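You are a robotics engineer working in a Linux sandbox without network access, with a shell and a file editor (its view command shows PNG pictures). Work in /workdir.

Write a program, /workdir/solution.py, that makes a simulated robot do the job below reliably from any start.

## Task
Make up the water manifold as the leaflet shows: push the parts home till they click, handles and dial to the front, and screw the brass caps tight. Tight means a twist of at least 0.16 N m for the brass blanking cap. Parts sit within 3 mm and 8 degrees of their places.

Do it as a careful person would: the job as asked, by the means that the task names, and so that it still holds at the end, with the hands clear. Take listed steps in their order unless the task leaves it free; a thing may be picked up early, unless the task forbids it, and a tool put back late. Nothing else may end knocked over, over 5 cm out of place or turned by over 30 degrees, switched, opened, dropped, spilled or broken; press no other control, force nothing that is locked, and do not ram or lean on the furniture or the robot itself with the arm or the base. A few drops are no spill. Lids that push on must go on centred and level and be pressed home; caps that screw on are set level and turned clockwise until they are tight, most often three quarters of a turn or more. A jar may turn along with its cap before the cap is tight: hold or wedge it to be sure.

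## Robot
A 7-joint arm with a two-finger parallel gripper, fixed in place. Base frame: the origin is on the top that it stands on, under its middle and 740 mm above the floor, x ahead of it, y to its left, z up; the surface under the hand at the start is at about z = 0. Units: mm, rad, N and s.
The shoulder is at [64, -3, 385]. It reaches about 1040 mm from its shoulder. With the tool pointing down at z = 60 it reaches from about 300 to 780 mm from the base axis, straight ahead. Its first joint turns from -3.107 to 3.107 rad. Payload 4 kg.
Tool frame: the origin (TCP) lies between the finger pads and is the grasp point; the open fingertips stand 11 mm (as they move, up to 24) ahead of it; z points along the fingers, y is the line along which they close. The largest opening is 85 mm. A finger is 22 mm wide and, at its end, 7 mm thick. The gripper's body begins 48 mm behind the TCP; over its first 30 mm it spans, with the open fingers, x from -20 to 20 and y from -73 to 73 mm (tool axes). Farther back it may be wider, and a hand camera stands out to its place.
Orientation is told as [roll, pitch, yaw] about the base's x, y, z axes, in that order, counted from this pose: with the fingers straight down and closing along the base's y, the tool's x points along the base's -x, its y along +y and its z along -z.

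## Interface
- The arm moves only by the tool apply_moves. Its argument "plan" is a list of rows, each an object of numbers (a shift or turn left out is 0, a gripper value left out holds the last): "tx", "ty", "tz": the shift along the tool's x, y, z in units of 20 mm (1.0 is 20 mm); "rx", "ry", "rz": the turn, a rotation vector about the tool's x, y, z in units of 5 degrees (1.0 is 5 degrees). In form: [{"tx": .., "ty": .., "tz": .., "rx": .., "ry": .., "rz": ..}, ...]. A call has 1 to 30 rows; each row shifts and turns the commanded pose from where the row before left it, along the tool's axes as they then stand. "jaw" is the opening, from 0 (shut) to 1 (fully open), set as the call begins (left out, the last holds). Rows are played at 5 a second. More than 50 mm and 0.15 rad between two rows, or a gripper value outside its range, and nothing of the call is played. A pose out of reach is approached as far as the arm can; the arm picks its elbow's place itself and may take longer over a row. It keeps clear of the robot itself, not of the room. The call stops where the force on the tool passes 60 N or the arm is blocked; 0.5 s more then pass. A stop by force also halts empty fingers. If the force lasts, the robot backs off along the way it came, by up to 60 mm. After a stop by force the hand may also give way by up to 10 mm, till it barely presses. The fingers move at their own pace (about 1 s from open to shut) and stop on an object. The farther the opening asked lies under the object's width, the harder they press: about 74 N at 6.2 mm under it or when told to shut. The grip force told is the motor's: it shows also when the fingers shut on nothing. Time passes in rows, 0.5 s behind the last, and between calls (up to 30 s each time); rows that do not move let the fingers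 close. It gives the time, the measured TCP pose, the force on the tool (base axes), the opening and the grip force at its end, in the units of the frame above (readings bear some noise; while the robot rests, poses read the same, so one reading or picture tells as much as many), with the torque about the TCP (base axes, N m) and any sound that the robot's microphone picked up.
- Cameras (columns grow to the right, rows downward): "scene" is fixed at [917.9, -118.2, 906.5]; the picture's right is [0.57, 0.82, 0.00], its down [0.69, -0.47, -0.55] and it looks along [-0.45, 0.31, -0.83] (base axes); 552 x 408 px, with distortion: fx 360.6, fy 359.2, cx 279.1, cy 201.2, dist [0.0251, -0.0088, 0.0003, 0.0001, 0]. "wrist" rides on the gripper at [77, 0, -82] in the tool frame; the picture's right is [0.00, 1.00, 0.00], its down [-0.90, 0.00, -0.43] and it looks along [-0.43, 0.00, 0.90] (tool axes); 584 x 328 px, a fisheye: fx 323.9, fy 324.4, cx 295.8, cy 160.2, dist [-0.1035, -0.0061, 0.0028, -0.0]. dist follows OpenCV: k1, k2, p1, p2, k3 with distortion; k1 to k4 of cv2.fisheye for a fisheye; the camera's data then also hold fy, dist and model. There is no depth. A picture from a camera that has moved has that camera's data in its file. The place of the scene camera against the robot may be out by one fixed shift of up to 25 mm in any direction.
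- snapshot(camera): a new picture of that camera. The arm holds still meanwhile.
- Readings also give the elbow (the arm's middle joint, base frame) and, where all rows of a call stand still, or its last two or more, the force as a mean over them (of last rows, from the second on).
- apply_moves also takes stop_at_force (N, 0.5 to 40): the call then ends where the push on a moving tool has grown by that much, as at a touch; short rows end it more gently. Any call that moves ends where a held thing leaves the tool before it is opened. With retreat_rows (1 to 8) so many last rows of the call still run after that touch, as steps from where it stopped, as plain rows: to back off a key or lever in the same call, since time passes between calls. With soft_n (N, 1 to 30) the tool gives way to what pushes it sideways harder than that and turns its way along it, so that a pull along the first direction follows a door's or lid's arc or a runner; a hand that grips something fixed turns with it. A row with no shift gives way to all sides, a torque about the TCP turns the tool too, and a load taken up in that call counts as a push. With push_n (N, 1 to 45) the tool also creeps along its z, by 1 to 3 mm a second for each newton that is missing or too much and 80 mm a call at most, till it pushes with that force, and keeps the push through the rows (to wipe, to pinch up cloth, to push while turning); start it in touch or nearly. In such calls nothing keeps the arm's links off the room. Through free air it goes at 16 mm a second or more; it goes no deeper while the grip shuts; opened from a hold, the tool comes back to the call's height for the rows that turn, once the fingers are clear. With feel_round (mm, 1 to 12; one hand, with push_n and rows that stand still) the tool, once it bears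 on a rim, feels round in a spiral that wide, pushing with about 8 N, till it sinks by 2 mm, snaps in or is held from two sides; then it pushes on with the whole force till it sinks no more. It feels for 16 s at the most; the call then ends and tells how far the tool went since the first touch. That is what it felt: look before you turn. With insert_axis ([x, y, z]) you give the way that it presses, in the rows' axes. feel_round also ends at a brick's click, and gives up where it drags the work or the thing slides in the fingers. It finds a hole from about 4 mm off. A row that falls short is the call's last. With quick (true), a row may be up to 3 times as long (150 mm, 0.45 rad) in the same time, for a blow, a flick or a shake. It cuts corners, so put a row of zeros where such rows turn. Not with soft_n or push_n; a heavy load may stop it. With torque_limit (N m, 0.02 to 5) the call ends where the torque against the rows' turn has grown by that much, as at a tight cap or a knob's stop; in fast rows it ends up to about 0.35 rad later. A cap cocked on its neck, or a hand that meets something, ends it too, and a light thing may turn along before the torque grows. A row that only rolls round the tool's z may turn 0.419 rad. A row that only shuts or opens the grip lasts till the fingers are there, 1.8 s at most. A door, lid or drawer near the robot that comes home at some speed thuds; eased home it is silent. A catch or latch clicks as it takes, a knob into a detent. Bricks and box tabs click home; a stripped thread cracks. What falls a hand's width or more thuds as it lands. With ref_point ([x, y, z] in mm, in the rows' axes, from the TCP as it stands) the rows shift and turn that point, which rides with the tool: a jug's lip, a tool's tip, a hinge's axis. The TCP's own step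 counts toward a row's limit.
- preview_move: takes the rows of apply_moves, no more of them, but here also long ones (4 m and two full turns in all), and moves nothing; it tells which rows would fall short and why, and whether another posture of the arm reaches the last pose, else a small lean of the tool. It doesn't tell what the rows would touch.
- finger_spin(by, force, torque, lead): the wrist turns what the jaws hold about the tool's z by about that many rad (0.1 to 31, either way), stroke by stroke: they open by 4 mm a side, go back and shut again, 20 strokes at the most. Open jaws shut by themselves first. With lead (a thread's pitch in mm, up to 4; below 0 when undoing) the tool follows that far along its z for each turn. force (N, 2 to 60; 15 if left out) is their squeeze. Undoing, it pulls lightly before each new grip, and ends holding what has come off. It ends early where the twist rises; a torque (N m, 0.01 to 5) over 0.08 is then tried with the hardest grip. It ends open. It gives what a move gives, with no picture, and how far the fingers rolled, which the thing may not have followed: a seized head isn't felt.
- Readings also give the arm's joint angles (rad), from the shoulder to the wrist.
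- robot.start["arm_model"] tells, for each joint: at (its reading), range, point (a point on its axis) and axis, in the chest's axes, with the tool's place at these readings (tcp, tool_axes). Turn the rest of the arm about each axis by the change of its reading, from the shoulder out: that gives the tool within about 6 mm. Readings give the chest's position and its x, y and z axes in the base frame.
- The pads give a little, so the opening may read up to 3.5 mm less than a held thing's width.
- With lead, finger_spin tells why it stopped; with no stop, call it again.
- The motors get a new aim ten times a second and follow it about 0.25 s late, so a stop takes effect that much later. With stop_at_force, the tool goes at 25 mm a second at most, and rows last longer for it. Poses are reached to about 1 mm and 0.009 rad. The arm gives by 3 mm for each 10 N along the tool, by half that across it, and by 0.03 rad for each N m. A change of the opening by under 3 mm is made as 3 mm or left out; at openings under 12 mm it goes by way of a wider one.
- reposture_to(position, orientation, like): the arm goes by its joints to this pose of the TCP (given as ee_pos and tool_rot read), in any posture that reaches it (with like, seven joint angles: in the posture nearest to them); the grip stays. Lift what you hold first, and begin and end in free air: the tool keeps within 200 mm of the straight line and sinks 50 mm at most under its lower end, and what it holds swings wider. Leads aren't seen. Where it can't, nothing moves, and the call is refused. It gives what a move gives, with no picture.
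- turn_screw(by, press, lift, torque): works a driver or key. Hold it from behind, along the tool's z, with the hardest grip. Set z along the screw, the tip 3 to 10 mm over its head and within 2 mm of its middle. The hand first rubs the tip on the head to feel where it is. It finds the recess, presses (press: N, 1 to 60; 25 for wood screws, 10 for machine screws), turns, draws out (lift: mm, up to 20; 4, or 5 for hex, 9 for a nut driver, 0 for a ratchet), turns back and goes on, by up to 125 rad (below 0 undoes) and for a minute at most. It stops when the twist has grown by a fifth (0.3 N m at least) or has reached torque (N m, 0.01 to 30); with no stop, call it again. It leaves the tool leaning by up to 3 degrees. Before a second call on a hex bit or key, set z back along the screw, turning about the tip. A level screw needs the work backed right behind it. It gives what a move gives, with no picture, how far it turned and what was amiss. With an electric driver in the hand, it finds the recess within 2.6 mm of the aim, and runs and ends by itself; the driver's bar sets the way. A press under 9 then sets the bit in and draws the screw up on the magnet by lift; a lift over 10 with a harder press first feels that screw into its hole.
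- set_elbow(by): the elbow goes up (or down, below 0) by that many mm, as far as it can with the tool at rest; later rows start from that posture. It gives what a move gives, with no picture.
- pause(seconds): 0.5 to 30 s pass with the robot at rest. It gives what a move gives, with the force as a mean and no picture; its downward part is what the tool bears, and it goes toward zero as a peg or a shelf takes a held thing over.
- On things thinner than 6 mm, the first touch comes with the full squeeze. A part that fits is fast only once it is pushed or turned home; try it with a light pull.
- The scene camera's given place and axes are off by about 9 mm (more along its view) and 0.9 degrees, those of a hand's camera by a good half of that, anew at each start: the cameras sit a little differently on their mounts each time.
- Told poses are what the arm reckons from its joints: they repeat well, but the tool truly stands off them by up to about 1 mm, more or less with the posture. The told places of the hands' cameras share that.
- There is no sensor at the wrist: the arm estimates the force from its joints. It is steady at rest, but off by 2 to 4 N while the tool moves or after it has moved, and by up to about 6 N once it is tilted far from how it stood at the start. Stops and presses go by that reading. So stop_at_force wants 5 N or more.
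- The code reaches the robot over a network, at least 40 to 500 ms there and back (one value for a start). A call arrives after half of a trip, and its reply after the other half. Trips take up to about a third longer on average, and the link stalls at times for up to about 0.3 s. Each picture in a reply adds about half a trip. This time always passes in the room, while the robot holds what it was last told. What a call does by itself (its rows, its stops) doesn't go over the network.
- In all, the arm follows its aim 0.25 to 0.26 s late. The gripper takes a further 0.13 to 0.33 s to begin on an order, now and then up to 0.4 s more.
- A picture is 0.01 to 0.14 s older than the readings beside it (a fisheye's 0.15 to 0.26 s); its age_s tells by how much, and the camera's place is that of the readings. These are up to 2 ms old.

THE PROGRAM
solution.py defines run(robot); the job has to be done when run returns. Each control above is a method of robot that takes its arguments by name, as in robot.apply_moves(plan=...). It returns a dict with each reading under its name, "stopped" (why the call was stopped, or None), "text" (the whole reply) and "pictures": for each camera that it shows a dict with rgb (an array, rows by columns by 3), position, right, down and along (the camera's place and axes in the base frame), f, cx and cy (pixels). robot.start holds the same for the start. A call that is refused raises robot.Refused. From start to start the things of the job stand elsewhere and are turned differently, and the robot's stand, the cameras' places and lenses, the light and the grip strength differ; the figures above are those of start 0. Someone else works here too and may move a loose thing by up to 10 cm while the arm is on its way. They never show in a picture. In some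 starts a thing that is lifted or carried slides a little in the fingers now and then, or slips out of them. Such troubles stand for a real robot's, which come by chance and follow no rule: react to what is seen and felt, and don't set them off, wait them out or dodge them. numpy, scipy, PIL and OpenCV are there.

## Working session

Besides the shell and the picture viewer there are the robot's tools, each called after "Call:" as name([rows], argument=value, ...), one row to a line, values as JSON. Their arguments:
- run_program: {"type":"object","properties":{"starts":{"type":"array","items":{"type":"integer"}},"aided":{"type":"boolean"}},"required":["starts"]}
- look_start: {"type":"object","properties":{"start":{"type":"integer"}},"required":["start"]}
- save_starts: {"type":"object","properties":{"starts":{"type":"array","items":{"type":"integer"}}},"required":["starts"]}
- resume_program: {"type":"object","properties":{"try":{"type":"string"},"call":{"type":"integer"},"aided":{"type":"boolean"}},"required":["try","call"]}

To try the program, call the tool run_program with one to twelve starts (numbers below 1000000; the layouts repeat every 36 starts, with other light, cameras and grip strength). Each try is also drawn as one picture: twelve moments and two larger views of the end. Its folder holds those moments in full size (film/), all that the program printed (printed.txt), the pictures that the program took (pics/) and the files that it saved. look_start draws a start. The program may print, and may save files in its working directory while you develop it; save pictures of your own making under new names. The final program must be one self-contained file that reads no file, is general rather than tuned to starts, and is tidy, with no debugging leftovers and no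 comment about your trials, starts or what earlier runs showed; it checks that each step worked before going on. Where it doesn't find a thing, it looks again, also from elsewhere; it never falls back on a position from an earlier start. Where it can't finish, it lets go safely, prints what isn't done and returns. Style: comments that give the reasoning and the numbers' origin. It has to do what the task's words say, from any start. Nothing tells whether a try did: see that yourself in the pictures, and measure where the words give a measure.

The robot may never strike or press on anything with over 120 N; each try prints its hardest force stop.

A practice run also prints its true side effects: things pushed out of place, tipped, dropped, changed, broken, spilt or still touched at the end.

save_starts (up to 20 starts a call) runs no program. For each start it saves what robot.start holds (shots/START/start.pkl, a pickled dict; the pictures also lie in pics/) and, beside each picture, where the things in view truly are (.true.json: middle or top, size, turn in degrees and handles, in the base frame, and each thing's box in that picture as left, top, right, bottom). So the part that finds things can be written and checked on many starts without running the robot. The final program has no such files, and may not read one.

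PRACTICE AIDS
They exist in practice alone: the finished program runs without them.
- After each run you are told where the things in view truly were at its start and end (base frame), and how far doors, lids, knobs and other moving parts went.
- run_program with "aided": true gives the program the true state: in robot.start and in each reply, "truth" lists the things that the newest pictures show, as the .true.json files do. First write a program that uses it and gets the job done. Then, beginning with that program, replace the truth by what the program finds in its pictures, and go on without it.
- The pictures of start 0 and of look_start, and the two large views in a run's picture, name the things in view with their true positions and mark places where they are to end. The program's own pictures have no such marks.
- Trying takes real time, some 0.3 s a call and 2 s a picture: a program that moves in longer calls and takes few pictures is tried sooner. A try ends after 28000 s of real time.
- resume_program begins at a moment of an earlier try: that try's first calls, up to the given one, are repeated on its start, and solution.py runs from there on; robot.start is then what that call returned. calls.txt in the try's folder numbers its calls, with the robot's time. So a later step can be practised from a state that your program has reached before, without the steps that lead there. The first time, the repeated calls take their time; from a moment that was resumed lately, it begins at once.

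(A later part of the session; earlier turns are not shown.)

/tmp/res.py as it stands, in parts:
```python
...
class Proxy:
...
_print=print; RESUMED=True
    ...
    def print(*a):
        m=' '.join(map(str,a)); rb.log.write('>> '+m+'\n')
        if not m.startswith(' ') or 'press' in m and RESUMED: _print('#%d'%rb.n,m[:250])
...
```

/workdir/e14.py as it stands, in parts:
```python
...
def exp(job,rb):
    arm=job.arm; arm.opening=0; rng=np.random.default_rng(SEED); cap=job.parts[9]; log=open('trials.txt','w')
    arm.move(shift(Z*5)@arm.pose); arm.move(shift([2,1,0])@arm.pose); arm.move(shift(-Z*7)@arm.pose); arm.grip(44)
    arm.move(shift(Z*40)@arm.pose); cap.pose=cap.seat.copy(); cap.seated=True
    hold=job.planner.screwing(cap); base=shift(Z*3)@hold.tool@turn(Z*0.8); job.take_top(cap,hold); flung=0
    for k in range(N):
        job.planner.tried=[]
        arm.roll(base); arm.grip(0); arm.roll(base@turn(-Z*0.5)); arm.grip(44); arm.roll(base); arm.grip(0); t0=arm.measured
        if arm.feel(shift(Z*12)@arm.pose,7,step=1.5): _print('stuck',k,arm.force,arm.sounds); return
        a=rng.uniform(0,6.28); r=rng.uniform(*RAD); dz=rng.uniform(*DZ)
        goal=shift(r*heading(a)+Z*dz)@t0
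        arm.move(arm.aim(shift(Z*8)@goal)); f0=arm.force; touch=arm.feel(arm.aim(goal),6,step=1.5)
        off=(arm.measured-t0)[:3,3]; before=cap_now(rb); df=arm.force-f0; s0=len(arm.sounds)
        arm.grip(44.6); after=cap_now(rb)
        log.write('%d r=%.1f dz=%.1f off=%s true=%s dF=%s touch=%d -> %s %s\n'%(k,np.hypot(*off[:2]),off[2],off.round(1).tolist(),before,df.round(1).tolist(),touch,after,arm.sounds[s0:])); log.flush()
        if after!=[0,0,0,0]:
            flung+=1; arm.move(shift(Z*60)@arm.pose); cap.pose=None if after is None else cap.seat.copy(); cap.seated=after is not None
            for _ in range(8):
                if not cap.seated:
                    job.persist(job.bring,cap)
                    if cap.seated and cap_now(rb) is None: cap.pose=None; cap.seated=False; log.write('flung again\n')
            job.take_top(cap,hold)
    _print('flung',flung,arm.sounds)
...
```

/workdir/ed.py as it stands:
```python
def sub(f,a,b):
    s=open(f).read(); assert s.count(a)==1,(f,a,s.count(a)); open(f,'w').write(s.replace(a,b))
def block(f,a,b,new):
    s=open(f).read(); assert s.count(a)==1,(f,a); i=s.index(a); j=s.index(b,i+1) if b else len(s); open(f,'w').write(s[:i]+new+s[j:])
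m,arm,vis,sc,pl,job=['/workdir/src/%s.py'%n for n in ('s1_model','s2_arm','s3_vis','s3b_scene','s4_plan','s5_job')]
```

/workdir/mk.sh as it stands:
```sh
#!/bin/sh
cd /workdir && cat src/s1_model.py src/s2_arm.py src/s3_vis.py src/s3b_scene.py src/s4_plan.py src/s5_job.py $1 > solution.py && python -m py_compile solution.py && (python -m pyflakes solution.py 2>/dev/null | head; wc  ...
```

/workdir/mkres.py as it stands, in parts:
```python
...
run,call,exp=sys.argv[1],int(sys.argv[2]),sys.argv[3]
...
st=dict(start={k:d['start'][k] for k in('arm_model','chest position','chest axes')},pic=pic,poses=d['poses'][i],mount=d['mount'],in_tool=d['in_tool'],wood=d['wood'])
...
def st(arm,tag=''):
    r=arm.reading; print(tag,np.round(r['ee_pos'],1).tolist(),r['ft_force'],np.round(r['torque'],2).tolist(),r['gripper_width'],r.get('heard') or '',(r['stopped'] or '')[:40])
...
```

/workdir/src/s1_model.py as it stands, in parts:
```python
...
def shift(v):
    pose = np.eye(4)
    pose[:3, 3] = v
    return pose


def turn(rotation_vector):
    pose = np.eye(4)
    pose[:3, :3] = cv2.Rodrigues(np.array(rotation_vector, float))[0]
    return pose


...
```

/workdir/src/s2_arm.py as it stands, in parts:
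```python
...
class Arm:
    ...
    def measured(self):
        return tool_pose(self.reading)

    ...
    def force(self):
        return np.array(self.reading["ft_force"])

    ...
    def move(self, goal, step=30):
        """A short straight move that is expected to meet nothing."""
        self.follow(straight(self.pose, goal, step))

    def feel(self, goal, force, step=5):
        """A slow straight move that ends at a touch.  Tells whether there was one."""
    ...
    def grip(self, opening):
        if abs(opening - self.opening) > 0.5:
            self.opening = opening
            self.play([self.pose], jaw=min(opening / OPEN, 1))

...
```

Call:
resume_program(try="066_start241", call=500, aided=true)

```text
start 241: the program ran to its end; ended at 1215 s after 29 calls; force stops 0; side effects: wm cap1 is still touched; picture: runs/070_start241/film.png
truly, at the start (base frame, mm): long copper pipe middle [649.0, 228.0, 54.0], turned -135.0 degrees; short copper pipe middle [547.0, 126.0, 39.0], turned -135.0 degrees; long copper pipe middle [615.0, 194.0, 54.0], turned -135.0 degrees; short copper pipe middle [581.0, 160.0, 39.0], turned -135.0 degrees; blue service valve middle [200.0, -72.0, 15.0], turned 32.0 degrees; red service valve middle [146.0, -321.0, 14.0], turned -169.0 degrees; green service valve middle [372.0, -77.0, 14.0], turned 131.0 degrees; brass blanking cap middle [289.0, -220.0, 9.0], turned -61.0 degrees; brass blanking cap middle [129.0, -213.0, 9.0], turned 158.0 degrees; brass blanking cap middle [36.0, -306.0, 9.0], turned -154.0 degrees; straight coupler middle [570.0, 291.0, 13.0], turned 14.0 degrees; test gauge middle [640.0, 78.0, 12.0], turned -174.0 degrees; manifold leaflet middle [516.0, -232.0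, 133.0], turned -130.0 degrees
truly, at the end (base frame, mm): long copper pipe middle [419.0, 117.0, 97.0], turned -128.0 degrees; long copper pipe middle [325.0, 24.0, 97.0], turned -145.0 degrees; short copper pipe middle [372.0, 71.0, 82.0], turned -137.0 degrees; blue service valve middle [414.0, 122.0, 153.0], turned -135.0 degrees; red service valve middle [367.0, 76.0, 123.0], turned -135.0 degrees; green service valve middle [320.0, 29.0, 153.0], turned -135.0 degrees; brass blanking cap middle [372.0, 71.0, 154.0], turned 179.0 degrees; brass blanking cap middle [419.0, 117.0, 191.0], turned -109.0 degrees; brass blanking cap middle [36.0, -306.0, 9.0], turned -154.0 degrees; straight coupler middle [279.0, -23.0, 117.0], turned -47.0 degrees; test gauge middle [640.0, 78.0, 12.0], turned -174.0 degrees; manifold leaflet middle [516.0, -232.0, 133.0], turned -130.0 degrees
stuck 1 [-1.9  0.7 -0.7] 
#526 DONE t=1215 cpu=1 pics=0
```

```bash
cd /workdir; sort -t= -k2 -n runs/070_start241/trials.txt | sed 's/, /,/g' | cut -c1-140
```

```text
0 r=3.2 dz=5.4 off=[-3.2,0.3,5.4] true=[-4,0,5,0] dF=[-1.7,-0.2,-0.5] touch=1 -> [0,0,0,0] 
```

```bash
cd /workdir && export OMP_NUM_THREADS=1 OPENBLAS_NUM_THREADS=1 && tail -9 runs/070_start241/log.txt | cut -c1-190; python - <<'E'
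from ed import *
sub('e14.py',"turn(-Z*0.5)","turn(-Z*0.8)")
sub('e14.py',"""        if arm.feel(shift(Z*12)@arm.pose,7,step=1.5): _print('stuck',k,arm.force,arm.sounds); return
""","""        if arm.feel(shift(Z*12)@t0,10,step=1.5) and arm.force[2]<-4:
            log.write('stuck\\n'); arm.move(t0); arm.grip(44); continue
""")
E
python mkres.py 066_start241 500 e14.py | cut -c1-100
```

```text
#519 1203.6 apply_moves1 {'jaw': 0.5247058823529412} p=[415.0, 117.6, 211.2] F=[0.7, 0.8, -0.3] w=44.9 q=[0.3, 0.4, -0.0, 2.0, 0.0, 0.7, -0.1]  
#520 1204.7 reposture_to {'position': [418.2064214789002, 117.0149681475931, 205.8271528292419], 'orientation': [0.0, 0.0, -2.892941775918626], 'like': [0.309, 0.436, -0.007, 2.032, 0.0, 0.6
#521 1206.3 apply_moves1 {'jaw': 0.0} p=[417.9, 117.1, 206.2] F=[-1.3, 2.8, 0.2] w=32.0 q=[0.3, 0.4, -0.0, 2.0, 0.0, 0.7, -0.1]  
#522 1208.6 reposture_to {'position': [418.2064214789002, 117.0149681475931, 205.8271528292419], 'orientation': [0.0, 0.0, -2.392941775918626], 'like': [0.304, 0.45, -0.007, 2.03, 0.0, 0.661
#523 1209.8 apply_moves1 {'jaw': 0.5176470588235295} p=[418.0, 116.9, 206.0] F=[-0.2, 0.5, 0.9] w=43.6 q=[0.3, 0.5, -0.0, 2.0, 0.0, 0.7, 0.4]  
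#524 1212.1 reposture_to {'position': [418.2064214789002, 117.0149681475931, 205.8271528292419], 'orientation': [0.0, 0.0, -2.892941775918626], 'like': [0.309, 0.452, -0.002, 2.028, 0.0, 0.6
#525 1213.7 apply_moves1 {'jaw': 0.0} p=[418.4, 117.3, 205.8] F=[0.6, 1.4, -0.8] w=32.0 q=[0.3, 0.5, 0.0, 2.0, -0.0, 0.7, -0.0]  
#526 1215.1 apply_moves8 {'stop_at_force': 7} p=[418.4, 117.2, 205.9] F=[-1.9, 0.7, -0.7] w=32.0 q=[0.3, 0.4, 0.0, 2.0, -0.0, 0.7, -0.0]  stopped in row 4: the force on the tool changed by a
>> DONE t=1215 cpu=1 pics=0
CompletedProcess(args=['/workdir/mk.sh', '/tmp/res.py'], returncode=0, stdout='2314 solution.py\n', 
```

Call:
resume_program(try="066_start241", call=500, aided=true)

```text
start 241: the program ran to its end; ended at 2861 s after 990 calls; force stops 0; side effects: none; picture: runs/071_start241/film.png
truly, at the start (base frame, mm): long copper pipe middle [649.0, 228.0, 54.0], turned -135.0 degrees; short copper pipe middle [547.0, 126.0, 39.0], turned -135.0 degrees; long copper pipe middle [615.0, 194.0, 54.0], turned -135.0 degrees; short copper pipe middle [581.0, 160.0, 39.0], turned -135.0 degrees; blue service valve middle [200.0, -72.0, 15.0], turned 32.0 degrees; red service valve middle [146.0, -321.0, 14.0], turned -169.0 degrees; green service valve middle [372.0, -77.0, 14.0], turned 131.0 degrees; brass blanking cap middle [289.0, -220.0, 9.0], turned -61.0 degrees; brass blanking cap middle [129.0, -213.0, 9.0], turned 158.0 degrees; brass blanking cap middle [36.0, -306.0, 9.0], turned -154.0 degrees; straight coupler middle [570.0, 291.0, 13.0], turned 14.0 degrees; test gauge middle [640.0, 78.0, 12.0], turned -174.0 degrees; manifold leaflet middle [516.0, -232.0, 133.0], turned -130.0 degrees
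truly, at the end (base frame, mm): long copper pipe middle [419.0, 117.0, 97.0], turned -128.0 degrees; long copper pipe middle [325.0, 24.0, 97.0], turned -145.0 degrees; blue service valve middle [416.0, 111.0, 154.0], turned -25.0 degrees; red service valve middle [367.0, 76.0, 123.0], turned -135.0 degrees; green service valve middle [320.0, 29.0, 153.0], turned -135.0 degrees; brass blanking cap middle [372.0, 71.0, 154.0], turned 179.0 degrees; brass blanking cap middle [419.0, 117.0, 192.0], turned 90.0 degrees; brass blanking cap middle [36.0, -306.0, 9.0], turned -154.0 degrees; straight coupler middle [279.0, -23.0, 117.0], turned -47.0 degrees; test gauge middle [640.0, 78.0, 12.0], turned -174.0 degrees; manifold leaflet middle [516.0, -232.0, 133.0], turned -130.0 degrees
flung 52 pop
#1369 DONE t=2860 cpu=7 pics=0
```

```bash
cd /workdir; sort -t= -k2 -n runs/071_start241/trials.txt | sed 's/, /,/g' | cut -c1-140
```

```text
20 r=0.5 dz=4.2 off=[0.0,0.5,4.2] true=[0,1,5,0] dF=[-0.1,0.4,0.0] touch=0 -> [0,1,1,0] 
9 r=0.5 dz=5.0 off=[-0.2,0.5,5.0] true=[-1,1,1,0] dF=[0.5,-1.1,2.3] touch=1 -> [0,1,1,0] 
17 r=0.6 dz=5.4 off=[0.2,-0.6,5.4] true=[0,-1,6,1] dF=[0.0,1.6,3.2] touch=0 -> [0,1,1,0] 
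23 r=0.6 dz=3.5 off=[0.6,0.0,3.5] true=[0,0,4,0] dF=[-1.8,-1.2,3.7] touch=0 -> [-1,1,1,0] 
51 r=0.6 dz=4.7 off=[0.5,-0.4,4.7] true=[0,0,5,0] dF=[1.9,0.0,2.0] touch=0 -> [0,1,1,0] 
10 r=0.7 dz=3.3 off=[-0.7,-0.1,3.3] true=[-1,0,4,1] dF=[3.3,0.5,3.5] touch=0 -> [0,0,1,0] 
28 r=0.7 dz=5.3 off=[0.2,-0.7,5.3] true=[0,-1,6,1] dF=[0.6,2.7,4.0] touch=0 -> [0,1,1,0] 
30 r=0.7 dz=3.8 off=[-0.3,-0.6,3.8] true=[0,-1,5,1] dF=[0.1,2.0,2.8] touch=0 -> [-1,1,1,0] 
38 r=0.7 dz=3.5 off=[-0.1,-0.7,3.5] true=[-1,-1,4,1] dF=[2.7,1.3,3.2] touch=0 -> [0,0,1,0] 
42 r=0.7 dz=2.5 off=[0.6,0.4,2.5] true=[0,0,3,0] dF=[0.5,0.5,2.2] touch=0 -> [0,0,1,0] 
46 r=0.8 dz=2.0 off=[0.0,-0.8,2.0] true=[-1,-1,3,1] dF=[0.7,0.0,4.5] touch=0 -> [-1,0,1,0] 
47 r=0.8 dz=1.5 off=[-0.7,0.3,1.5] true=[-1,0,3,1] dF=[-1.5,1.4,2.6] touch=0 -> [0,0,1,0] 
5 r=0.8 dz=3.0 off=[-0.7,0.4,3.0] true=[-1,1,2,0] dF=[2.7,1.3,4.1] touch=0 -> [0,0,0,0] 
1 r=0.9 dz=3.5 off=[0.9,-0.1,3.5] true=[1,0,3,0] dF=[-0.4,0.0,3.8] touch=0 -> [0,0,0,0] 
18 r=0.9 dz=4.6 off=[0.2,0.9,4.6] true=[0,1,5,0] dF=[0.3,-0.3,2.6] touch=0 -> [0,1,1,0] 
45 r=1.0 dz=6.4 off=[-0.2,-1.0,6.4] true=[0,-1,7,1] dF=[1.8,-0.8,3.0] touch=1 -> [-1,0,1,0] 
55 r=1.1 dz=10.6 off=[-0.1,1.1,10.6] true=[-1,1,12,0] dF=[-3.9,2.1,4.7] touch=1 -> [0,0,1,0] 
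58 r=1.1 dz=2.8 off=[-1.0,0.5,2.8] true=[-1,1,3,0] dF=[1.6,0.0,2.3] touch=0 -> [0,0,1,0] 
2 r=1.2 dz=3.2 off=[0.2,-1.2,3.2] true=[0,-1,3,0] dF=[0.0,1.6,3.5] touch=0 -> [0,0,0,0] 
34 r=1.2 dz=5.1 off=[0.8,-0.9,5.1] true=[0,-1,6,1] dF=[0.6,1.4,4.5] touch=0 -> [0,1,1,0] 
37 r=1.2 dz=4.8 off=[1.1,0.4,4.8] true=[0,0,6,0] dF=[-1.9,0.5,0.7] touch=0 -> [-1,1,1,0] 
49 r=1.2 dz=2.7 off=[-0.1,-1.2,2.7] true=[0,-1,4,1] dF=[-0.2,4.2,2.6] touch=0 -> [0,0,1,0] 
11 r=1.3 dz=8.1 off=[0.4,-1.2,8.1] true=[0,-1,9,1] dF=[0.2,-1.0,4.3] touch=1 -> [-1,1,1,0] 
14 r=1.3 dz=5.9 off=[-1.1,-0.7,5.9] true=[-1,-1,7,1] dF=[2.9,1.2,1.8] touch=0 -> [0,0,1,0] 
29 r=1.3 dz=3.3 off=[0.6,1.1,3.3] true=[0,1,4,0] dF=[-2.6,-1.5,2.8] touch=0 -> [-1,0,1,0] 
31 r=1.3 dz=3.2 off=[1.3,0.1,3.2] true=[1,0,4,0] dF=[-2.7,-0.1,1.4] touch=0 -> [-1,0,1,0] 
35 r=1.3 dz=3.0 off=[-0.6,1.1,3.0] true=[-1,1,4,0] dF=[1.5,-1.1,1.4] touch=0 -> [0,1,1,0] 
36 r=1.3 dz=3.1 off=[1.3,-0.3,3.1] true=[1,0,4,1] dF=[-1.1,-1.2,1.7] touch=0 -> [-1,0,1,0] 
41 r=1.3 dz=3.4 off=[-1.2,0.5,3.4] true=[-2,1,4,1] dF=[2.9,-0.5,1.1] touch=1 -> [-1,0,1,0] 
33 r=1.4 dz=3.5 off=[-0.2,-1.4,3.5] true=[-1,-1,5,1] dF=[-0.7,2.8,4.5] touch=0 -> [0,1,1,0] 
43 r=1.4 dz=4.4 off=[-0.3,1.4,4.4] true=[-1,1,5,0] dF=[0.9,-1.4,3.0] touch=0 -> [0,0,1,0] 
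52 r=1.4 dz=3.6 off=[0.7,1.2,3.6] true=[0,1,4,0] dF=[-0.9,-0.5,1.1] touch=0 -> [-1,1,1,0] 
53 r=1.4 dz=9.5 off=[0.8,-1.2,9.5] true=[0,-1,10,1] dF=[0.7,-0.6,3.1] touch=1 -> [0,1,1,0] 
15 r=1.5 dz=5.0 off=[-1.5,0.1,5.0] true=[-2,0,6,1] dF=[-0.1,0.5,5.1] touch=0 -> [0,0,1,0] 
22 r=1.5 dz=5.0 off=[0.5,1.4,5.0] true=[0,1,6,0] dF=[-1.3,2.3,3.7] touch=0 -> [-1,0,1,0] 
13 r=1.6 dz=6.0 off=[1.6,0.2,6.0] true=[1,0,7,1] dF=[0.4,2.3,0.6] touch=1 -> [-1,0,1,0] 
21 r=1.6 dz=3.7 off=[-0.1,-1.6,3.7] true=[-1,-1,4,1] dF=[0.3,2.9,3.2] touch=0 -> [0,1,1,0] 
26 r=1.6 dz=4.3 off=[1.0,-1.2,4.3] true=[0,-1,5,1] dF=[-0.9,0.6,4.4] touch=0 -> [-1,1,1,0] 
54 r=1.6 dz=6.8 off=[-1.4,-0.7,6.8] true=[-2,-1,8,1] dF=[-0.7,-0.3,0.5] touch=1 -> [-1,0,1,0] 
59 r=1.6 dz=3.7 off=[-1.6,0.0,3.7] true=[-2,0,4,1] dF=[0.4,0.4,2.0] touch=0 -> [0,0,1,0] 
6 r=1.6 dz=4.0 off=[0.1,1.6,4.0] true=[0,2,4,0] dF=[1.4,0.6,1.3] touch=0 -> [0,0,0,0] 
7 r=1.6 dz=4.9 off=[-0.2,1.6,4.9] true=[0,1,4,0] dF=[-1.9,-1.5,2.0] touch=0 -> [0,0,0,0] 
19 r=1.7 dz=3.2 off=[1.4,-1.0,3.2] true=[0,-1,4,1] dF=[0.2,1.1,3.1] touch=0 -> [0,1,1,0] 
24 r=1.7 dz=4.1 off=[1.5,-0.9,4.1] true=[1,-1,5,1] dF=[-2.4,1.2,2.8] touch=0 -> [-1,1,1,0] 
27 r=1.7 dz=2.2 off=[0.7,1.6,2.2] true=[0,1,3,0] dF=[1.1,-0.2,2.8] touch=0 -> [0,1,1,0] 
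50 r=1.7 dz=2.8 off=[1.7,-0.2,2.8] true=[1,0,4,1] dF=[-0.9,0.0,1.6] touch=0 -> [0,0,1,0] 
40 r=1.8 dz=4.7 off=[-1.6,-0.9,4.7] true=[-2,-1,5,2] dF=[-1.5,0.8,4.6] touch=0 -> [0,0,1,0] 
57 r=1.8 dz=3.8 off=[-1.3,1.2,3.8] true=[-1,1,5,1] dF=[0.0,-1.2,4.6] touch=0 -> [0,0,1,0] 
12 r=1.9 dz=2.7 off=[1.8,0.5,2.7] true=[1,0,3,1] dF=[-1.7,0.4,3.4] touch=0 -> [-1,1,1,0] 
16 r=2.0 dz=4.4 off=[1.3,1.5,4.4] true=[1,1,5,1] dF=[-0.6,-0.4,4.0] touch=0 -> [-1,0,1,0] 
25 r=2.0 dz=4.5 off=[1.9,0.6,4.5] true=[1,0,6,1] dF=[1.3,-0.5,4.3] touch=0 -> [-1,1,1,0] 
56 r=2.2 dz=4.1 off=[1.1,1.9,4.1] true=[0,2,5,1] dF=[0.5,-2.9,1.0] touch=0 -> [0,0,1,0] 
32 r=2.3 dz=4.3 off=[2.0,1.1,4.3] true=[1,1,5,1] dF=[-2.6,1.8,2.3] touch=0 -> [0,0,1,0] 
48 r=2.5 dz=4.2 off=[-2.5,-0.4,4.2] true=[-3,-1,5,3] dF=[0.4,2.8,1.3] touch=0 -> [0,0,1,0] 
4 r=2.8 dz=5.7 off=[-1.4,2.4,5.7] true=[-2,3,5,0] dF=[0.5,0.6,2.3] touch=1 -> [0,0,0,0] 
44 r=2.8 dz=6.6 off=[2.8,-0.3,6.6] true=[2,0,8,2] dF=[-0.3,-0.2,2.5] touch=1 -> [0,1,1,0] 
39 r=2.9 dz=2.3 off=[-2.8,0.9,2.3] true=[-3,0,3,3] dF=[-1.3,-0.6,1.1] touch=0 -> [0,0,1,0] 
3 r=3.0 dz=5.6 off=[3.0,0.3,5.6] true=[2,1,5,0] dF=[0.5,-0.1,1.7] touch=1 -> [0,0,0,0] 
0 r=3.2 dz=5.4 off=[-3.2,0.1,5.4] true=[-3,0,5,0] dF=[0.0,-0.7,3.2] touch=1 -> [0,0,0,0] 
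8 r=3.2 dz=5.5 off=[3.1,-0.7,5.5] true=[3,0,5,0] dF=[-0.3,1.2,4.1] touch=1 -> [4,-1,2,14] 
```

```bash
cd /workdir && export OMP_NUM_THREADS=1 OPENBLAS_NUM_THREADS=1 && cat > e13.py <<'E'
def tr(rb,tag):
    t=rb.r.snapshot(camera='wrist')['truth']+rb.r.snapshot(camera='scene')['truth']
    _print(tag,set((tuple(x['centre']),x['tilt'],x['yaw']) for x in t if 'cap' in x['name'] and x['centre'][0]>380))
def exp(job,rb):
    arm=job.arm; arm.opening=0; _print(arm.reading['text'][:600]); _print(arm.measured.round(2).tolist())
    arm.grip(27); st(arm,'27 %.0fN'%arm.reading['grasp_force']); tr(rb,'')
    arm.grip(30.2); st(arm,'30 %.0fN'%arm.reading['grasp_force']); tr(rb,'')
    arm.grip(44.6); st(arm,'44'); tr(rb,'')
E
python mkres.py 066_start241 500 e13.py | cut -c1-100
```

```text
CompletedProcess(args=['/workdir/mk.sh', '/tmp/res.py'], returncode=0, stdout='2293 solution.py\n', 
```

Call:
resume_program(try="066_start241", call=500, aided=true)

```text
start 241: the program ran to its end; ended at 1178 s after 10 calls; force stops 0; side effects: none; picture: runs/072_start241/film.png
truly, at the start (base frame, mm): long copper pipe middle [649.0, 228.0, 54.0], turned -135.0 degrees; short copper pipe middle [547.0, 126.0, 39.0], turned -135.0 degrees; long copper pipe middle [615.0, 194.0, 54.0], turned -135.0 degrees; short copper pipe middle [581.0, 160.0, 39.0], turned -135.0 degrees; blue service valve middle [200.0, -72.0, 15.0], turned 32.0 degrees; red service valve middle [146.0, -321.0, 14.0], turned -169.0 degrees; green service valve middle [372.0, -77.0, 14.0], turned 131.0 degrees; brass blanking cap middle [289.0, -220.0, 9.0], turned -61.0 degrees; brass blanking cap middle [129.0, -213.0, 9.0], turned 158.0 degrees; brass blanking cap middle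 [36.0, -306.0, 9.0], turned -154.0 degrees; straight coupler middle [570.0, 291.0, 13.0], turned 14.0 degrees; test gauge middle [640.0, 78.0, 12.0], turned -174.0 degrees; manifold leaflet middle [516.0, -232.0, 133.0], turned -130.0 degrees
truly, at the end (base frame, mm): long copper pipe middle [419.0, 117.0, 97.0], turned -128.0 degrees; long copper pipe middle [325.0, 24.0, 97.0], turned -145.0 degrees; short copper pipe middle [372.0, 71.0, 82.0], turned -137.0 degrees; blue service valve middle [414.0, 122.0, 153.0], turned -135.0 degrees; red service valve middle [367.0, 76.0, 123.0], turned -135.0 degrees; green service valve middle [320.0, 29.0, 153.0], turned -135.0 degrees; brass blanking cap middle [372.0, 71.0, 154.0], turned 179.0 degrees; brass blanking cap middle [419.0, 117.0, 191.0], turned -129.0 degrees; brass blanking cap middle [36.0, -306.0, 9.0], turned -154.0 degrees; straight coupler middle [279.0, -23.0, 117.0], turned -47.0 degrees; test gauge middle [640.0, 78.0, 12.0], turned -174.0 degrees; manifold leaflet middle [516.0, -232.0, 133.0], turned -130.0 degrees
t: 1172.6
ee_pos: [421.8, 117.6, 214.5]
tool_rot: [0.002, -0.262, -2.845]
ft_force: [0.4, 1.1, 2.5]
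mean force: [0.32, 1.02, 2.49]
torque: [-0.52, -0.18, 0.12]
gripper_width: 31.6
grasp_force: 55.1
joint angles: [0.302, 0.595, -0.01, 1.751, 0.003, 1.058, -0.017]
elbow: [287.2, 64.9, 733.0]
chest position: [0.0, 0.0, 384.8]
chest axes: [[1.0, 0.0, 0.0], [0.0, 1.0, 0.0], [0.0, 0.0, 1.0]]
[[0.92, 0.29, -0.25, 421.8], [0.28, -0.96, -0.08, 117.6], [-0.26, 0.0, -0.97, 214.5], [0.0, 0.0, 0.0, 1.0]]
#501 27 25N [421.7, 117.6, 214.4] [-0.3, 1.2, 2.3] [-0.52, -0.18, 0.12] 31.6  
 {((417.0, 116.0, 195.0), 0, -110.0)}
#502 30 21N [421.8, 117.6, 214.3] [-0.3, 1.3, 2.0] [-0.51, -0.15, 0.11] 31.6  
 {((417.0, 116.0, 195.0), 0, -110.0)}
#503 44 [421.8, 117.6, 214.3] [-0.6, 1.1, 2.2] [-0.51, -0.17, 0.12] 44.9  
 {((419.0, 117.0, 191.0), 0, -129.0)}
#503 DONE t=1178 cpu=1 pics=0
```

```bash
cd /workdir && export OMP_NUM_THREADS=1 OPENBLAS_NUM_THREADS=1 && cat > e13.py <<'E'
def tr(rb,tag):
    t=rb.r.snapshot(camera='wrist')['truth']+rb.r.snapshot(camera='scene')['truth']
    _print(tag,set((tuple(x['centre']),x['tilt'],x['yaw']) for x in t if 'cap' in x['name'] and x['centre'][0]>380))
def exp(job,rb):
    import os
    arm=job.arm; arm.opening=0; d=4+os.urandom(1)[0]/64
    arm.call('pause',seconds=d)
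    arm.grip(44.6); st(arm,'44 after %.1f s'%d); tr(rb,'')
E
python mkres.py 066_start241 500 e13.py | cut -c1-100
```

```text
CompletedProcess(args=['/workdir/mk.sh', '/tmp/res.py'], returncode=0, stdout='2293 solution.py\n', 
```

Call:
resume_program(try="066_start241", call=500, aided=true)

```text
start 241: the program ran to its end; ended at 1181 s after 5 calls; force stops 0; side effects: none; picture: runs/073_start241/film.png
truly, at the start (base frame, mm): long copper pipe middle [649.0, 228.0, 54.0], turned -135.0 degrees; short copper pipe middle [547.0, 126.0, 39.0], turned -135.0 degrees; long copper pipe middle [615.0, 194.0, 54.0], turned -135.0 degrees; short copper pipe middle [581.0, 160.0, 39.0], turned -135.0 degrees; blue service valve middle [200.0, -72.0, 15.0], turned 32.0 degrees; red service valve middle [146.0, -321.0, 14.0], turned -169.0 degrees; green service valve middle [372.0, -77.0, 14.0], turned 131.0 degrees; brass blanking cap middle [289.0, -220.0, 9.0], turned -61.0 degrees; brass blanking cap middle [129.0, -213.0, 9.0], turned 158.0 degrees; brass blanking cap middle [36.0, -306.0, 9.0], turned -154.0 degrees; straight coupler middle [570.0, 291.0, 13.0], turned 14.0 degrees; test gauge middle [640.0, 78.0, 12.0], turned -174.0 degrees; manifold leaflet middle [516.0, -232.0, 133.0], turned -130.0 degrees
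truly, at the end (base frame, mm): long copper pipe middle [419.0, 117.0, 97.0], turned -128.0 degrees; long copper pipe middle [325.0, 24.0, 97.0], turned -145.0 degrees; short copper pipe middle [372.0, 71.0, 82.0], turned -137.0 degrees; blue service valve middle [414.0, 122.0, 153.0], turned -135.0 degrees; red service valve middle [367.0, 76.0, 123.0], turned -135.0 degrees; green service valve middle [320.0, 29.0, 153.0], turned -135.0 degrees; brass blanking cap middle [372.0, 71.0, 154.0], turned 179.0 degrees; brass blanking cap middle [419.0, 117.0, 191.0], turned -114.0 degrees; brass blanking cap middle [36.0, -306.0, 9.0], turned -154.0 degrees; straight coupler middle [279.0, -23.0, 117.0], turned -47.0 degrees; test gauge middle [640.0, 78.0, 12.0], turned -174.0 degrees; manifold leaflet middle [516.0, -232.0, 133.0], turned -130.0 degrees
#502 44 after 5.3 s [421.7, 117.6, 214.4] [-0.5, 1.2, 2.2] [-0.52, -0.16, 0.12] 44.5  
 {((419.0, 117.0, 191.0), 0, -114.0)}
#502 DONE t=1180 cpu=1 pics=0
```

Call:
resume_program(try="066_start241", call=500, aided=true)

```text
start 241: the program ran to its end; ended at 1183 s after 5 calls; force stops 0; side effects: none; picture: runs/074_start241/film.png
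truly, at the start (base frame, mm): long copper pipe middle [649.0, 228.0, 54.0], turned -135.0 degrees; short copper pipe middle [547.0, 126.0, 39.0], turned -135.0 degrees; long copper pipe middle [615.0, 194.0, 54.0], turned -135.0 degrees; short copper pipe middle [581.0, 160.0, 39.0], turned -135.0 degrees; blue service valve middle [200.0, -72.0, 15.0], turned 32.0 degrees; red service valve middle [146.0, -321.0, 14.0], turned -169.0 degrees; green service valve middle [372.0, -77.0, 14.0], turned 131.0 degrees; brass blanking cap middle [289.0, -220.0, 9.0], turned -61.0 degrees; brass blanking cap middle [129.0, -213.0, 9.0], turned 158.0 degrees; brass blanking cap middle [36.0, -306.0, 9.0], turned -154.0 degrees; straight coupler middle [570.0, 291.0, 13.0], turned 14.0 degrees; test gauge middle [640.0, 78.0, 12.0], turned -174.0 degrees; manifold leaflet middle [516.0, -232.0, 133.0], turned -130.0 degrees
truly, at the end (base frame, mm): long copper pipe middle [419.0, 117.0, 97.0], turned -128.0 degrees; long copper pipe middle [325.0, 24.0, 97.0], turned -145.0 degrees; short copper pipe middle [372.0, 71.0, 82.0], turned -137.0 degrees; blue service valve middle [414.0, 122.0, 153.0], turned -135.0 degrees; red service valve middle [367.0, 76.0, 123.0], turned -135.0 degrees; green service valve middle [320.0, 29.0, 153.0], turned -135.0 degrees; brass blanking cap middle [372.0, 71.0, 154.0], turned 179.0 degrees; brass blanking cap middle [36.0, -306.0, 9.0], turned -154.0 degrees; straight coupler middle [279.0, -23.0, 117.0], turned -47.0 degrees; test gauge middle [653.0, 80.0, 12.0], turned -140.0 degrees; manifold leaflet middle [515.0, -232.0, 133.0], turned -130.0 degrees
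#502 44 after 7.4 s [421.7, 117.7, 214.4] [-0.3, 1.1, 2.2] [-0.52, -0.15, 0.12] 44.5 thud 
 {((580.0, -99.0, 19.0), 90, 50.0)}
#502 DONE t=1182 cpu=1 pics=0
```

```bash
cd /workdir && export OMP_NUM_THREADS=1 OPENBLAS_NUM_THREADS=1 && python - <<'E'
from ed import *
sub('e13.py',"d=4+os.urandom(1)[0]/64","d=0.5+os.urandom(1)[0]/128")
sub('e13.py',"    arm.grip(44.6);","    arm.grip(30.2); arm.grip(44.6);")
E
python mkres.py 066_start241 500 e13.py | cut -c1-100
```

```text
CompletedProcess(args=['/workdir/mk.sh', '/tmp/res.py'], returncode=0, stdout='2293 solution.py\n', 
```

Call:
resume_program(try="066_start241", call=500, aided=true)

```text
start 241: the program ran to its end; ended at 1178 s after 6 calls; force stops 0; side effects: none; picture: runs/075_start241/film.png
truly, at the start (base frame, mm): long copper pipe middle [649.0, 228.0, 54.0], turned -135.0 degrees; short copper pipe middle [547.0, 126.0, 39.0], turned -135.0 degrees; long copper pipe middle [615.0, 194.0, 54.0], turned -135.0 degrees; short copper pipe middle [581.0, 160.0, 39.0], turned -135.0 degrees; blue service valve middle [200.0, -72.0, 15.0], turned 32.0 degrees; red service valve middle [146.0, -321.0, 14.0], turned -169.0 degrees; green service valve middle [372.0, -77.0, 14.0], turned 131.0 degrees; brass blanking cap middle [289.0, -220.0, 9.0], turned -61.0 degrees; brass blanking cap middle [129.0, -213.0, 9.0], turned 158.0 degrees; brass blanking cap middle [36.0, -306.0, 9.0], turned -154.0 degrees; straight coupler middle [570.0, 291.0, 13.0], turned 14.0 degrees; test gauge middle [640.0, 78.0, 12.0], turned -174.0 degrees; manifold leaflet middle [516.0, -232.0, 133.0], turned -130.0 degrees
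truly, at the end (base frame, mm): long copper pipe middle [419.0, 117.0, 97.0], turned -128.0 degrees; long copper pipe middle [325.0, 24.0, 97.0], turned -145.0 degrees; short copper pipe middle [372.0, 71.0, 82.0], turned -137.0 degrees; blue service valve middle [414.0, 122.0, 153.0], turned -135.0 degrees; red service valve middle [367.0, 76.0, 123.0], turned -135.0 degrees; green service valve middle [320.0, 29.0, 153.0], turned -135.0 degrees; brass blanking cap middle [372.0, 71.0, 154.0], turned 179.0 degrees; brass blanking cap middle [419.0, 117.0, 191.0], turned -125.0 degrees; brass blanking cap middle [36.0, -306.0, 9.0], turned -154.0 degrees; straight coupler middle [279.0, -23.0, 117.0], turned -47.0 degrees; test gauge middle [640.0, 78.0, 12.0], turned -174.0 degrees; manifold leaflet middle [516.0, -232.0, 133.0], turned -130.0 degrees
#503 44 after 1.3 s [421.2, 117.8, 213.6] [-0.2, 0.8, 1.0] [-0.46, -0.01, 0.13] 44.9  
 {((419.0, 117.0, 191.0), 0, -125.0)}
#503 DONE t=1178 cpu=1 pics=0
```

Call:
resume_program(try="066_start241", call=500, aided=true)

```text
start 241: the program ran to its end; ended at 1178 s after 6 calls; force stops 0; side effects: none; picture: runs/076_start241/film.png
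truly, at the start (base frame, mm): long copper pipe middle [649.0, 228.0, 54.0], turned -135.0 degrees; short copper pipe middle [547.0, 126.0, 39.0], turned -135.0 degrees; long copper pipe middle [615.0, 194.0, 54.0], turned -135.0 degrees; short copper pipe middle [581.0, 160.0, 39.0], turned -135.0 degrees; blue service valve middle [200.0, -72.0, 15.0], turned 32.0 degrees; red service valve middle [146.0, -321.0, 14.0], turned -169.0 degrees; green service valve middle [372.0, -77.0, 14.0], turned 131.0 degrees; brass blanking cap middle [289.0, -220.0, 9.0], turned -61.0 degrees; brass blanking cap middle [129.0, -213.0, 9.0], turned 158.0 degrees; brass blanking cap middle [36.0, -306.0, 9.0], turned -154.0 degrees; straight coupler middle [570.0, 291.0, 13.0], turned 14.0 degrees; test gauge middle [640.0, 78.0, 12.0], turned -174.0 degrees; manifold leaflet middle [516.0, -232.0, 133.0], turned -130.0 degrees
truly, at the end (base frame, mm): long copper pipe middle [419.0, 117.0, 97.0], turned -128.0 degrees; long copper pipe middle [325.0, 24.0, 97.0], turned -145.0 degrees; short copper pipe middle [372.0, 71.0, 82.0], turned -137.0 degrees; blue service valve middle [414.0, 122.0, 153.0], turned -135.0 degrees; red service valve middle [367.0, 76.0, 123.0], turned -135.0 degrees; green service valve middle [320.0, 29.0, 153.0], turned -135.0 degrees; brass blanking cap middle [372.0, 71.0, 154.0], turned 179.0 degrees; brass blanking cap middle [510.0, 50.0, 9.0], turned -113.0 degrees; brass blanking cap middle [36.0, -306.0, 9.0], turned -154.0 degrees; straight coupler middle [279.0, -23.0, 117.0], turned -47.0 degrees; test gauge middle [640.0, 78.0, 12.0], turned -174.0 degrees; manifold leaflet middle [516.0, -232.0, 133.0], turned -130.0 degrees
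#503 44 after 1.4 s [421.5, 117.6, 214.3] [-0.4, 1.3, 2.1] [-0.53, -0.14, 0.12] 44.9  
 {((510.0, 50.0, 9.0), 180, -113.0)}
#503 DONE t=1178 cpu=1 pics=0
```

Call:
resume_program(try="066_start241", call=500, aided=true)

```text
start 241: the program ran to its end; ended at 1178 s after 6 calls; force stops 0; side effects: none; picture: runs/077_start241/film.png
truly, at the start (base frame, mm): long copper pipe middle [649.0, 228.0, 54.0], turned -135.0 degrees; short copper pipe middle [547.0, 126.0, 39.0], turned -135.0 degrees; long copper pipe middle [615.0, 194.0, 54.0], turned -135.0 degrees; short copper pipe middle [581.0, 160.0, 39.0], turned -135.0 degrees; blue service valve middle [200.0, -72.0, 15.0], turned 32.0 degrees; red service valve middle [146.0, -321.0, 14.0], turned -169.0 degrees; green service valve middle [372.0, -77.0, 14.0], turned 131.0 degrees; brass blanking cap middle [289.0, -220.0, 9.0], turned -61.0 degrees; brass blanking cap middle [129.0, -213.0, 9.0], turned 158.0 degrees; brass blanking cap middle [36.0, -306.0, 9.0], turned -154.0 degrees; straight coupler middle [570.0, 291.0, 13.0], turned 14.0 degrees; test gauge middle [640.0, 78.0, 12.0], turned -174.0 degrees; manifold leaflet middle [516.0, -232.0, 133.0], turned -130.0 degrees
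truly, at the end (base frame, mm): long copper pipe middle [419.0, 117.0, 97.0], turned -128.0 degrees; long copper pipe middle [325.0, 24.0, 97.0], turned -145.0 degrees; short copper pipe middle [372.0, 71.0, 82.0], turned -137.0 degrees; blue service valve middle [414.0, 122.0, 153.0], turned -135.0 degrees; red service valve middle [367.0, 76.0, 123.0], turned -135.0 degrees; green service valve middle [320.0, 29.0, 153.0], turned -135.0 degrees; brass blanking cap middle [372.0, 71.0, 154.0], turned 179.0 degrees; brass blanking cap middle [419.0, 117.0, 191.0], turned -129.0 degrees; brass blanking cap middle [36.0, -306.0, 9.0], turned -154.0 degrees; straight coupler middle [279.0, -23.0, 117.0], turned -47.0 degrees; test gauge middle [640.0, 78.0, 12.0], turned -174.0 degrees; manifold leaflet middle [516.0, -232.0, 133.0], turned -130.0 degrees
#503 44 after 1.0 s [421.2, 117.7, 214.3] [0.6, 1.3, 1.8] [-0.51, -0.04, 0.05] 45.2  
 {((419.0, 117.0, 191.0), 0, -129.0)}
#503 DONE t=1177 cpu=1 pics=0
```

```bash
cd /workdir && export OMP_NUM_THREADS=1 OPENBLAS_NUM_THREADS=1
awk '$2>1068 && $2<1072' runs/066_start238/calls.txt; awk '$2>1481 && $2<1484' runs/066_start239/calls.txt; cat > e13.py <<'E'
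def tr(rb,tag):
    t=rb.r.snapshot(camera='wrist')['truth']+rb.r.snapshot(camera='scene')['truth']; p=rb.last['ee_pos']
    _print(tag,set((x['name'][:5],tuple(x['centre']),x['tilt'],x['yaw']) for x in t if ('cap' in x['name'] or 'pipe' in x['name']) and np.hypot(x['centre'][0]-p[0],x['centre'][1]-p[1])<20))
def exp(job,rb):
    arm=job.arm; arm.opening=0; _print(arm.measured[:3].round(2).tolist()); tr(rb,'held')
    arm.grip(44.6); st(arm,'44'); tr(rb,'open')
E
python mkres.py 066_start238 488 e13.py | cut -c1-100
```

```text
483 1068.7 s apply_moves
484 1070.2 s apply_moves
485 1071.8 s apply_moves
590 1481.1 s apply_moves
591 1482.5 s apply_moves
592 1483.9 s apply_moves
CompletedProcess(args=['/workdir/mk.sh', '/tmp/res.py'], returncode=0, stdout='2291 solution.py\n', 
```

Call:
resume_program(try="066_start238", call=484, aided=true)

```text
start 238: the program ran to its end; ended at 1073 s after 6 calls; force stops 0; side effects: none; picture: runs/078_start238/film.png
truly, at the start (base frame, mm): long copper pipe middle [298.0, 20.0, 54.0], turned -90.0 degrees; short copper pipe middle [298.0, -124.0, 39.0], turned -90.0 degrees; long copper pipe middle [298.0, -28.0, 54.0], turned -90.0 degrees; short copper pipe middle [298.0, -76.0, 39.0], turned -90.0 degrees; blue service valve middle [340.0, -617.0, 14.0], turned -136.0 degrees; red service valve middle [129.0, -385.0, 14.0], turned -16.0 degrees; green service valve middle [6.0, -723.0, 14.0], turned -120.0 degrees; brass blanking cap middle [157.0, -541.0, 9.0], turned -44.0 degrees; brass blanking cap middle [191.0, -610.0, 9.0], turned -125.0 degrees; brass blanking cap middle [217.0, -705.0, 9.0], turned -98.0 degrees; straight coupler middle [351.0, 175.0, 13.0], turned -149.0 degrees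; test gauge middle [469.0, -45.0, 12.0], turned -29.0 degrees
truly, at the end (base frame, mm): long copper pipe middle [213.0, -353.0, 97.0], turned -157.0 degrees; short copper pipe middle [213.0, -419.0, 82.0], turned -127.0 degrees; long copper pipe middle [213.0, -221.0, 97.0], turned -143.0 degrees; blue service valve middle [206.0, -221.0, 153.0], turned -89.0 degrees; red service valve middle [206.0, -287.0, 123.0], turned -90.0 degrees; green service valve middle [206.0, -353.0, 153.0], turned -88.0 degrees; brass blanking cap middle [114.0, -575.0, 9.0], turned -43.0 degrees; brass blanking cap middle [191.0, -610.0, 9.0], turned -125.0 degrees; brass blanking cap middle [217.0, -705.0, 9.0], turned -98.0 degrees; straight coupler middle [139.0, -463.0, 20.0], turned -89.0 degrees; test gauge middle [469.0, -45.0, 12.0], turned -29.0 degrees; manifold leaflet middle [537.0, -343.0, 133.0], turned -88.0 degrees
[[0.56, -0.83, -0.0, 211.8], [-0.83, -0.56, -0.0, -287.2], [-0.0, 0.0, -1.0, 183.8]]
held {('short', (213.0, -287.0, 82.0), 0, -146.0)}
#489 44 [211.7, -287.2, 183.8] [0.0, 0.3, -1.8] [-0.08, -0.01, 0.17] 45.3  
open set()
#489 DONE t=1073 cpu=2 pics=0
```

Call:
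resume_program(try="066_start239", call=591, aided=true)

```text
start 239: the program ran to its end; ended at 1486 s after 6 calls; force stops 0; side effects: none; picture: runs/079_start239/film.png
truly, at the start (base frame, mm): long copper pipe middle [267.0, 154.0, 54.0], turned -45.0 degrees; short copper pipe middle [369.0, 52.0, 39.0], turned -45.0 degrees; long copper pipe middle [301.0, 120.0, 54.0], turned -45.0 degrees; short copper pipe middle [335.0, 86.0, 39.0], turned -45.0 degrees; blue service valve middle [606.0, -494.0, 14.0], turned 10.0 degrees; red service valve middle [664.0, -608.0, 14.0], turned 121.0 degrees; green service valve middle [524.0, -44.0, 14.0], turned -59.0 degrees; brass blanking cap middle [611.0, -110.0, 9.0], turned -133.0 degrees; brass blanking cap middle [670.0, -440.0, 9.0], turned -55.0 degrees; brass blanking cap middle [677.0, -344.0, 9.0], turned 156.0 degrees; straight coupler middle [398.0, -277.0, 13.0], turned 5.0 degrees; test gauge middle [334.0, 213.0, 12.0], turned -137.0 degrees; manifold leaflet middle [722.0, 14.0, 133.0], turned -38.0 degrees
truly, at the end (base frame, mm): 
[[0.9, -0.44, -0.0, 469.4], [-0.44, -0.9, -0.0, -168.5], [-0.0, 0.0, -1.0, 214.7]]
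held set()
#489 44 [469.3, -168.7, 213.7] [-0.6, 1.9, 0.9] [-0.27, -0.05, 0.23] 44.4  
open set()
#489 DONE t=1485 cpu=2 pics=0
```

```bash
cd /workdir && ls runs/079_start239/pics | tail -12 && python - <<'E'
import glob,cv2,numpy as np
f=sorted(glob.glob('/workdir/runs/079_start239/pics/*wrist.png'))[-3:]
print(f)
cv2.imwrite('/workdir/v/a.png',np.hstack([cv2.resize(cv2.imread(x)[90:290,196:396],None,fx=2,fy=2,interpolation=cv2.INTER_CUBIC) for x in f]))
E
```

```text
651_wrist.json
651_wrist.png
652_scene.json
652_scene.png
654_wrist.json
654_wrist.png
655_scene.json
655_scene.png
['/workdir/runs/079_start239/pics/651_wrist.png', '/workdir/runs/079_start239/pics/654_wrist.png']
```

View /workdir/v/a.png

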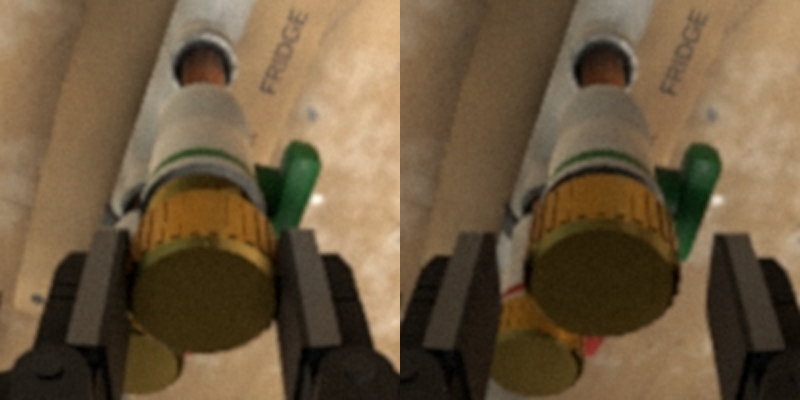

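```bash
cd /workdir && export OMP_NUM_THREADS=1 OPENBLAS_NUM_THREADS=1 && cat > e13.py <<'E'
def tr(rb,tag):
    t=rb.r.snapshot(camera='wrist')['truth']
    _print(tag,set((tuple(x['centre']),x['tilt'],x['yaw']) for x in t if ('cap' in x['name'] or 'blue' in x['name']) and x['centre'][0]>380))
def exp(job,rb):
    import os
    arm=job.arm; arm.opening=0; d=0.5+os.urandom(1)[0]/128
    arm.call('pause',seconds=d)
    arm.feel(shift(-Z*2.5)@arm.pose,6,step=1.5); st(arm,'low'); tr(rb,'held')
    arm.grip(44.6); st(arm,'44'); tr(rb,'')
E
python mkres.py 066_start241 500 e13.py | cut -c1-100
```

```text
CompletedProcess(args=['/workdir/mk.sh', '/tmp/res.py'], returncode=0, stdout='2294 solution.py\n', 
```

Call:
resume_program(try="066_start241", call=500, aided=true)

```text
start 241: the program ran to its end; ended at 1178 s after 6 calls; force stops 0; side effects: none; picture: runs/080_start241/film.png
truly, at the start (base frame, mm): long copper pipe middle [649.0, 228.0, 54.0], turned -135.0 degrees; short copper pipe middle [547.0, 126.0, 39.0], turned -135.0 degrees; long copper pipe middle [615.0, 194.0, 54.0], turned -135.0 degrees; short copper pipe middle [581.0, 160.0, 39.0], turned -135.0 degrees; blue service valve middle [200.0, -72.0, 15.0], turned 32.0 degrees; red service valve middle [146.0, -321.0, 14.0], turned -169.0 degrees; green service valve middle [372.0, -77.0, 14.0], turned 131.0 degrees; brass blanking cap middle [289.0, -220.0, 9.0], turned -61.0 degrees; brass blanking cap middle [129.0, -213.0, 9.0], turned 158.0 degrees; brass blanking cap middle [36.0, -306.0, 9.0], turned -154.0 degrees; straight coupler middle [570.0, 291.0, 13.0], turned 14.0 degrees; test gauge middle [640.0, 78.0, 12.0], turned -174.0 degrees; manifold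 leaflet middle [516.0, -232.0, 133.0], turned -130.0 degrees
truly, at the end (base frame, mm): long copper pipe middle [419.0, 117.0, 97.0], turned -128.0 degrees; long copper pipe middle [325.0, 24.0, 97.0], turned -145.0 degrees; short copper pipe middle [372.0, 71.0, 82.0], turned -137.0 degrees; blue service valve middle [414.0, 122.0, 153.0], turned -135.0 degrees; red service valve middle [367.0, 76.0, 123.0], turned -135.0 degrees; green service valve middle [320.0, 29.0, 153.0], turned -135.0 degrees; brass blanking cap middle [372.0, 71.0, 154.0], turned 179.0 degrees; brass blanking cap middle [419.0, 117.0, 191.0], turned -107.0 degrees; brass blanking cap middle [36.0, -306.0, 9.0], turned -154.0 degrees; straight coupler middle [279.0, -23.0, 117.0], turned -47.0 degrees; test gauge middle [640.0, 78.0, 12.0], turned -174.0 degrees; manifold leaflet middle [516.0, -232.0, 133.0], turned -130.0 degrees
#502 low [422.4, 118.1, 212.9] [1.4, 1.1, 5.2] [-0.32, -0.23, 0.12] 31.6  
held {((418.0, 117.0, 194.0), 0, -110.0), ((414.0, 122.0, 153.0), 0, -135.0)}
#503 44 [422.4, 118.1, 212.8] [-1.1, -0.1, 2.1] [-0.38, -0.12, 0.06] 44.5  
 {((419.0, 117.0, 191.0), 0, -107.0), ((414.0, 122.0, 153.0), 0, -135.0)}
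#503 DONE t=1178 cpu=1 pics=0
```

Call:
resume_program(try="066_start241", call=500, aided=true)

```text
start 241: the program ran to its end; ended at 1178 s after 6 calls; force stops 0; side effects: none; picture: runs/081_start241/film.png
truly, at the start (base frame, mm): long copper pipe middle [649.0, 228.0, 54.0], turned -135.0 degrees; short copper pipe middle [547.0, 126.0, 39.0], turned -135.0 degrees; long copper pipe middle [615.0, 194.0, 54.0], turned -135.0 degrees; short copper pipe middle [581.0, 160.0, 39.0], turned -135.0 degrees; blue service valve middle [200.0, -72.0, 15.0], turned 32.0 degrees; red service valve middle [146.0, -321.0, 14.0], turned -169.0 degrees; green service valve middle [372.0, -77.0, 14.0], turned 131.0 degrees; brass blanking cap middle [289.0, -220.0, 9.0], turned -61.0 degrees; brass blanking cap middle [129.0, -213.0, 9.0], turned 158.0 degrees; brass blanking cap middle [36.0, -306.0, 9.0], turned -154.0 degrees; straight coupler middle [570.0, 291.0, 13.0], turned 14.0 degrees; test gauge middle [640.0, 78.0, 12.0], turned -174.0 degrees; manifold leaflet middle [516.0, -232.0, 133.0], turned -130.0 degrees
truly, at the end (base frame, mm): long copper pipe middle [419.0, 117.0, 97.0], turned -128.0 degrees; long copper pipe middle [325.0, 24.0, 97.0], turned -145.0 degrees; short copper pipe middle [372.0, 71.0, 82.0], turned -137.0 degrees; blue service valve middle [414.0, 122.0, 153.0], turned -135.0 degrees; red service valve middle [367.0, 76.0, 123.0], turned -135.0 degrees; green service valve middle [320.0, 29.0, 153.0], turned -135.0 degrees; brass blanking cap middle [372.0, 71.0, 154.0], turned 179.0 degrees; brass blanking cap middle [419.0, 117.0, 191.0], turned -99.0 degrees; brass blanking cap middle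 [36.0, -306.0, 9.0], turned -154.0 degrees; straight coupler middle [279.0, -23.0, 117.0], turned -47.0 degrees; test gauge middle [640.0, 78.0, 12.0], turned -174.0 degrees; manifold leaflet middle [516.0, -232.0, 133.0], turned -130.0 degrees
#502 low [422.4, 118.1, 212.9] [2.4, 1.7, 5.0] [-0.35, -0.17, 0.15] 31.6  
held {((418.0, 117.0, 194.0), 0, -110.0), ((414.0, 122.0, 153.0), 0, -135.0)}
#503 44 [422.4, 118.1, 212.9] [1.0, -0.3, 1.2] [-0.34, 0.12, 0.16] 44.5  
 {((419.0, 117.0, 191.0), 0, -99.0), ((414.0, 122.0, 153.0), 0, -135.0)}
#503 DONE t=1178 cpu=1 pics=0
```

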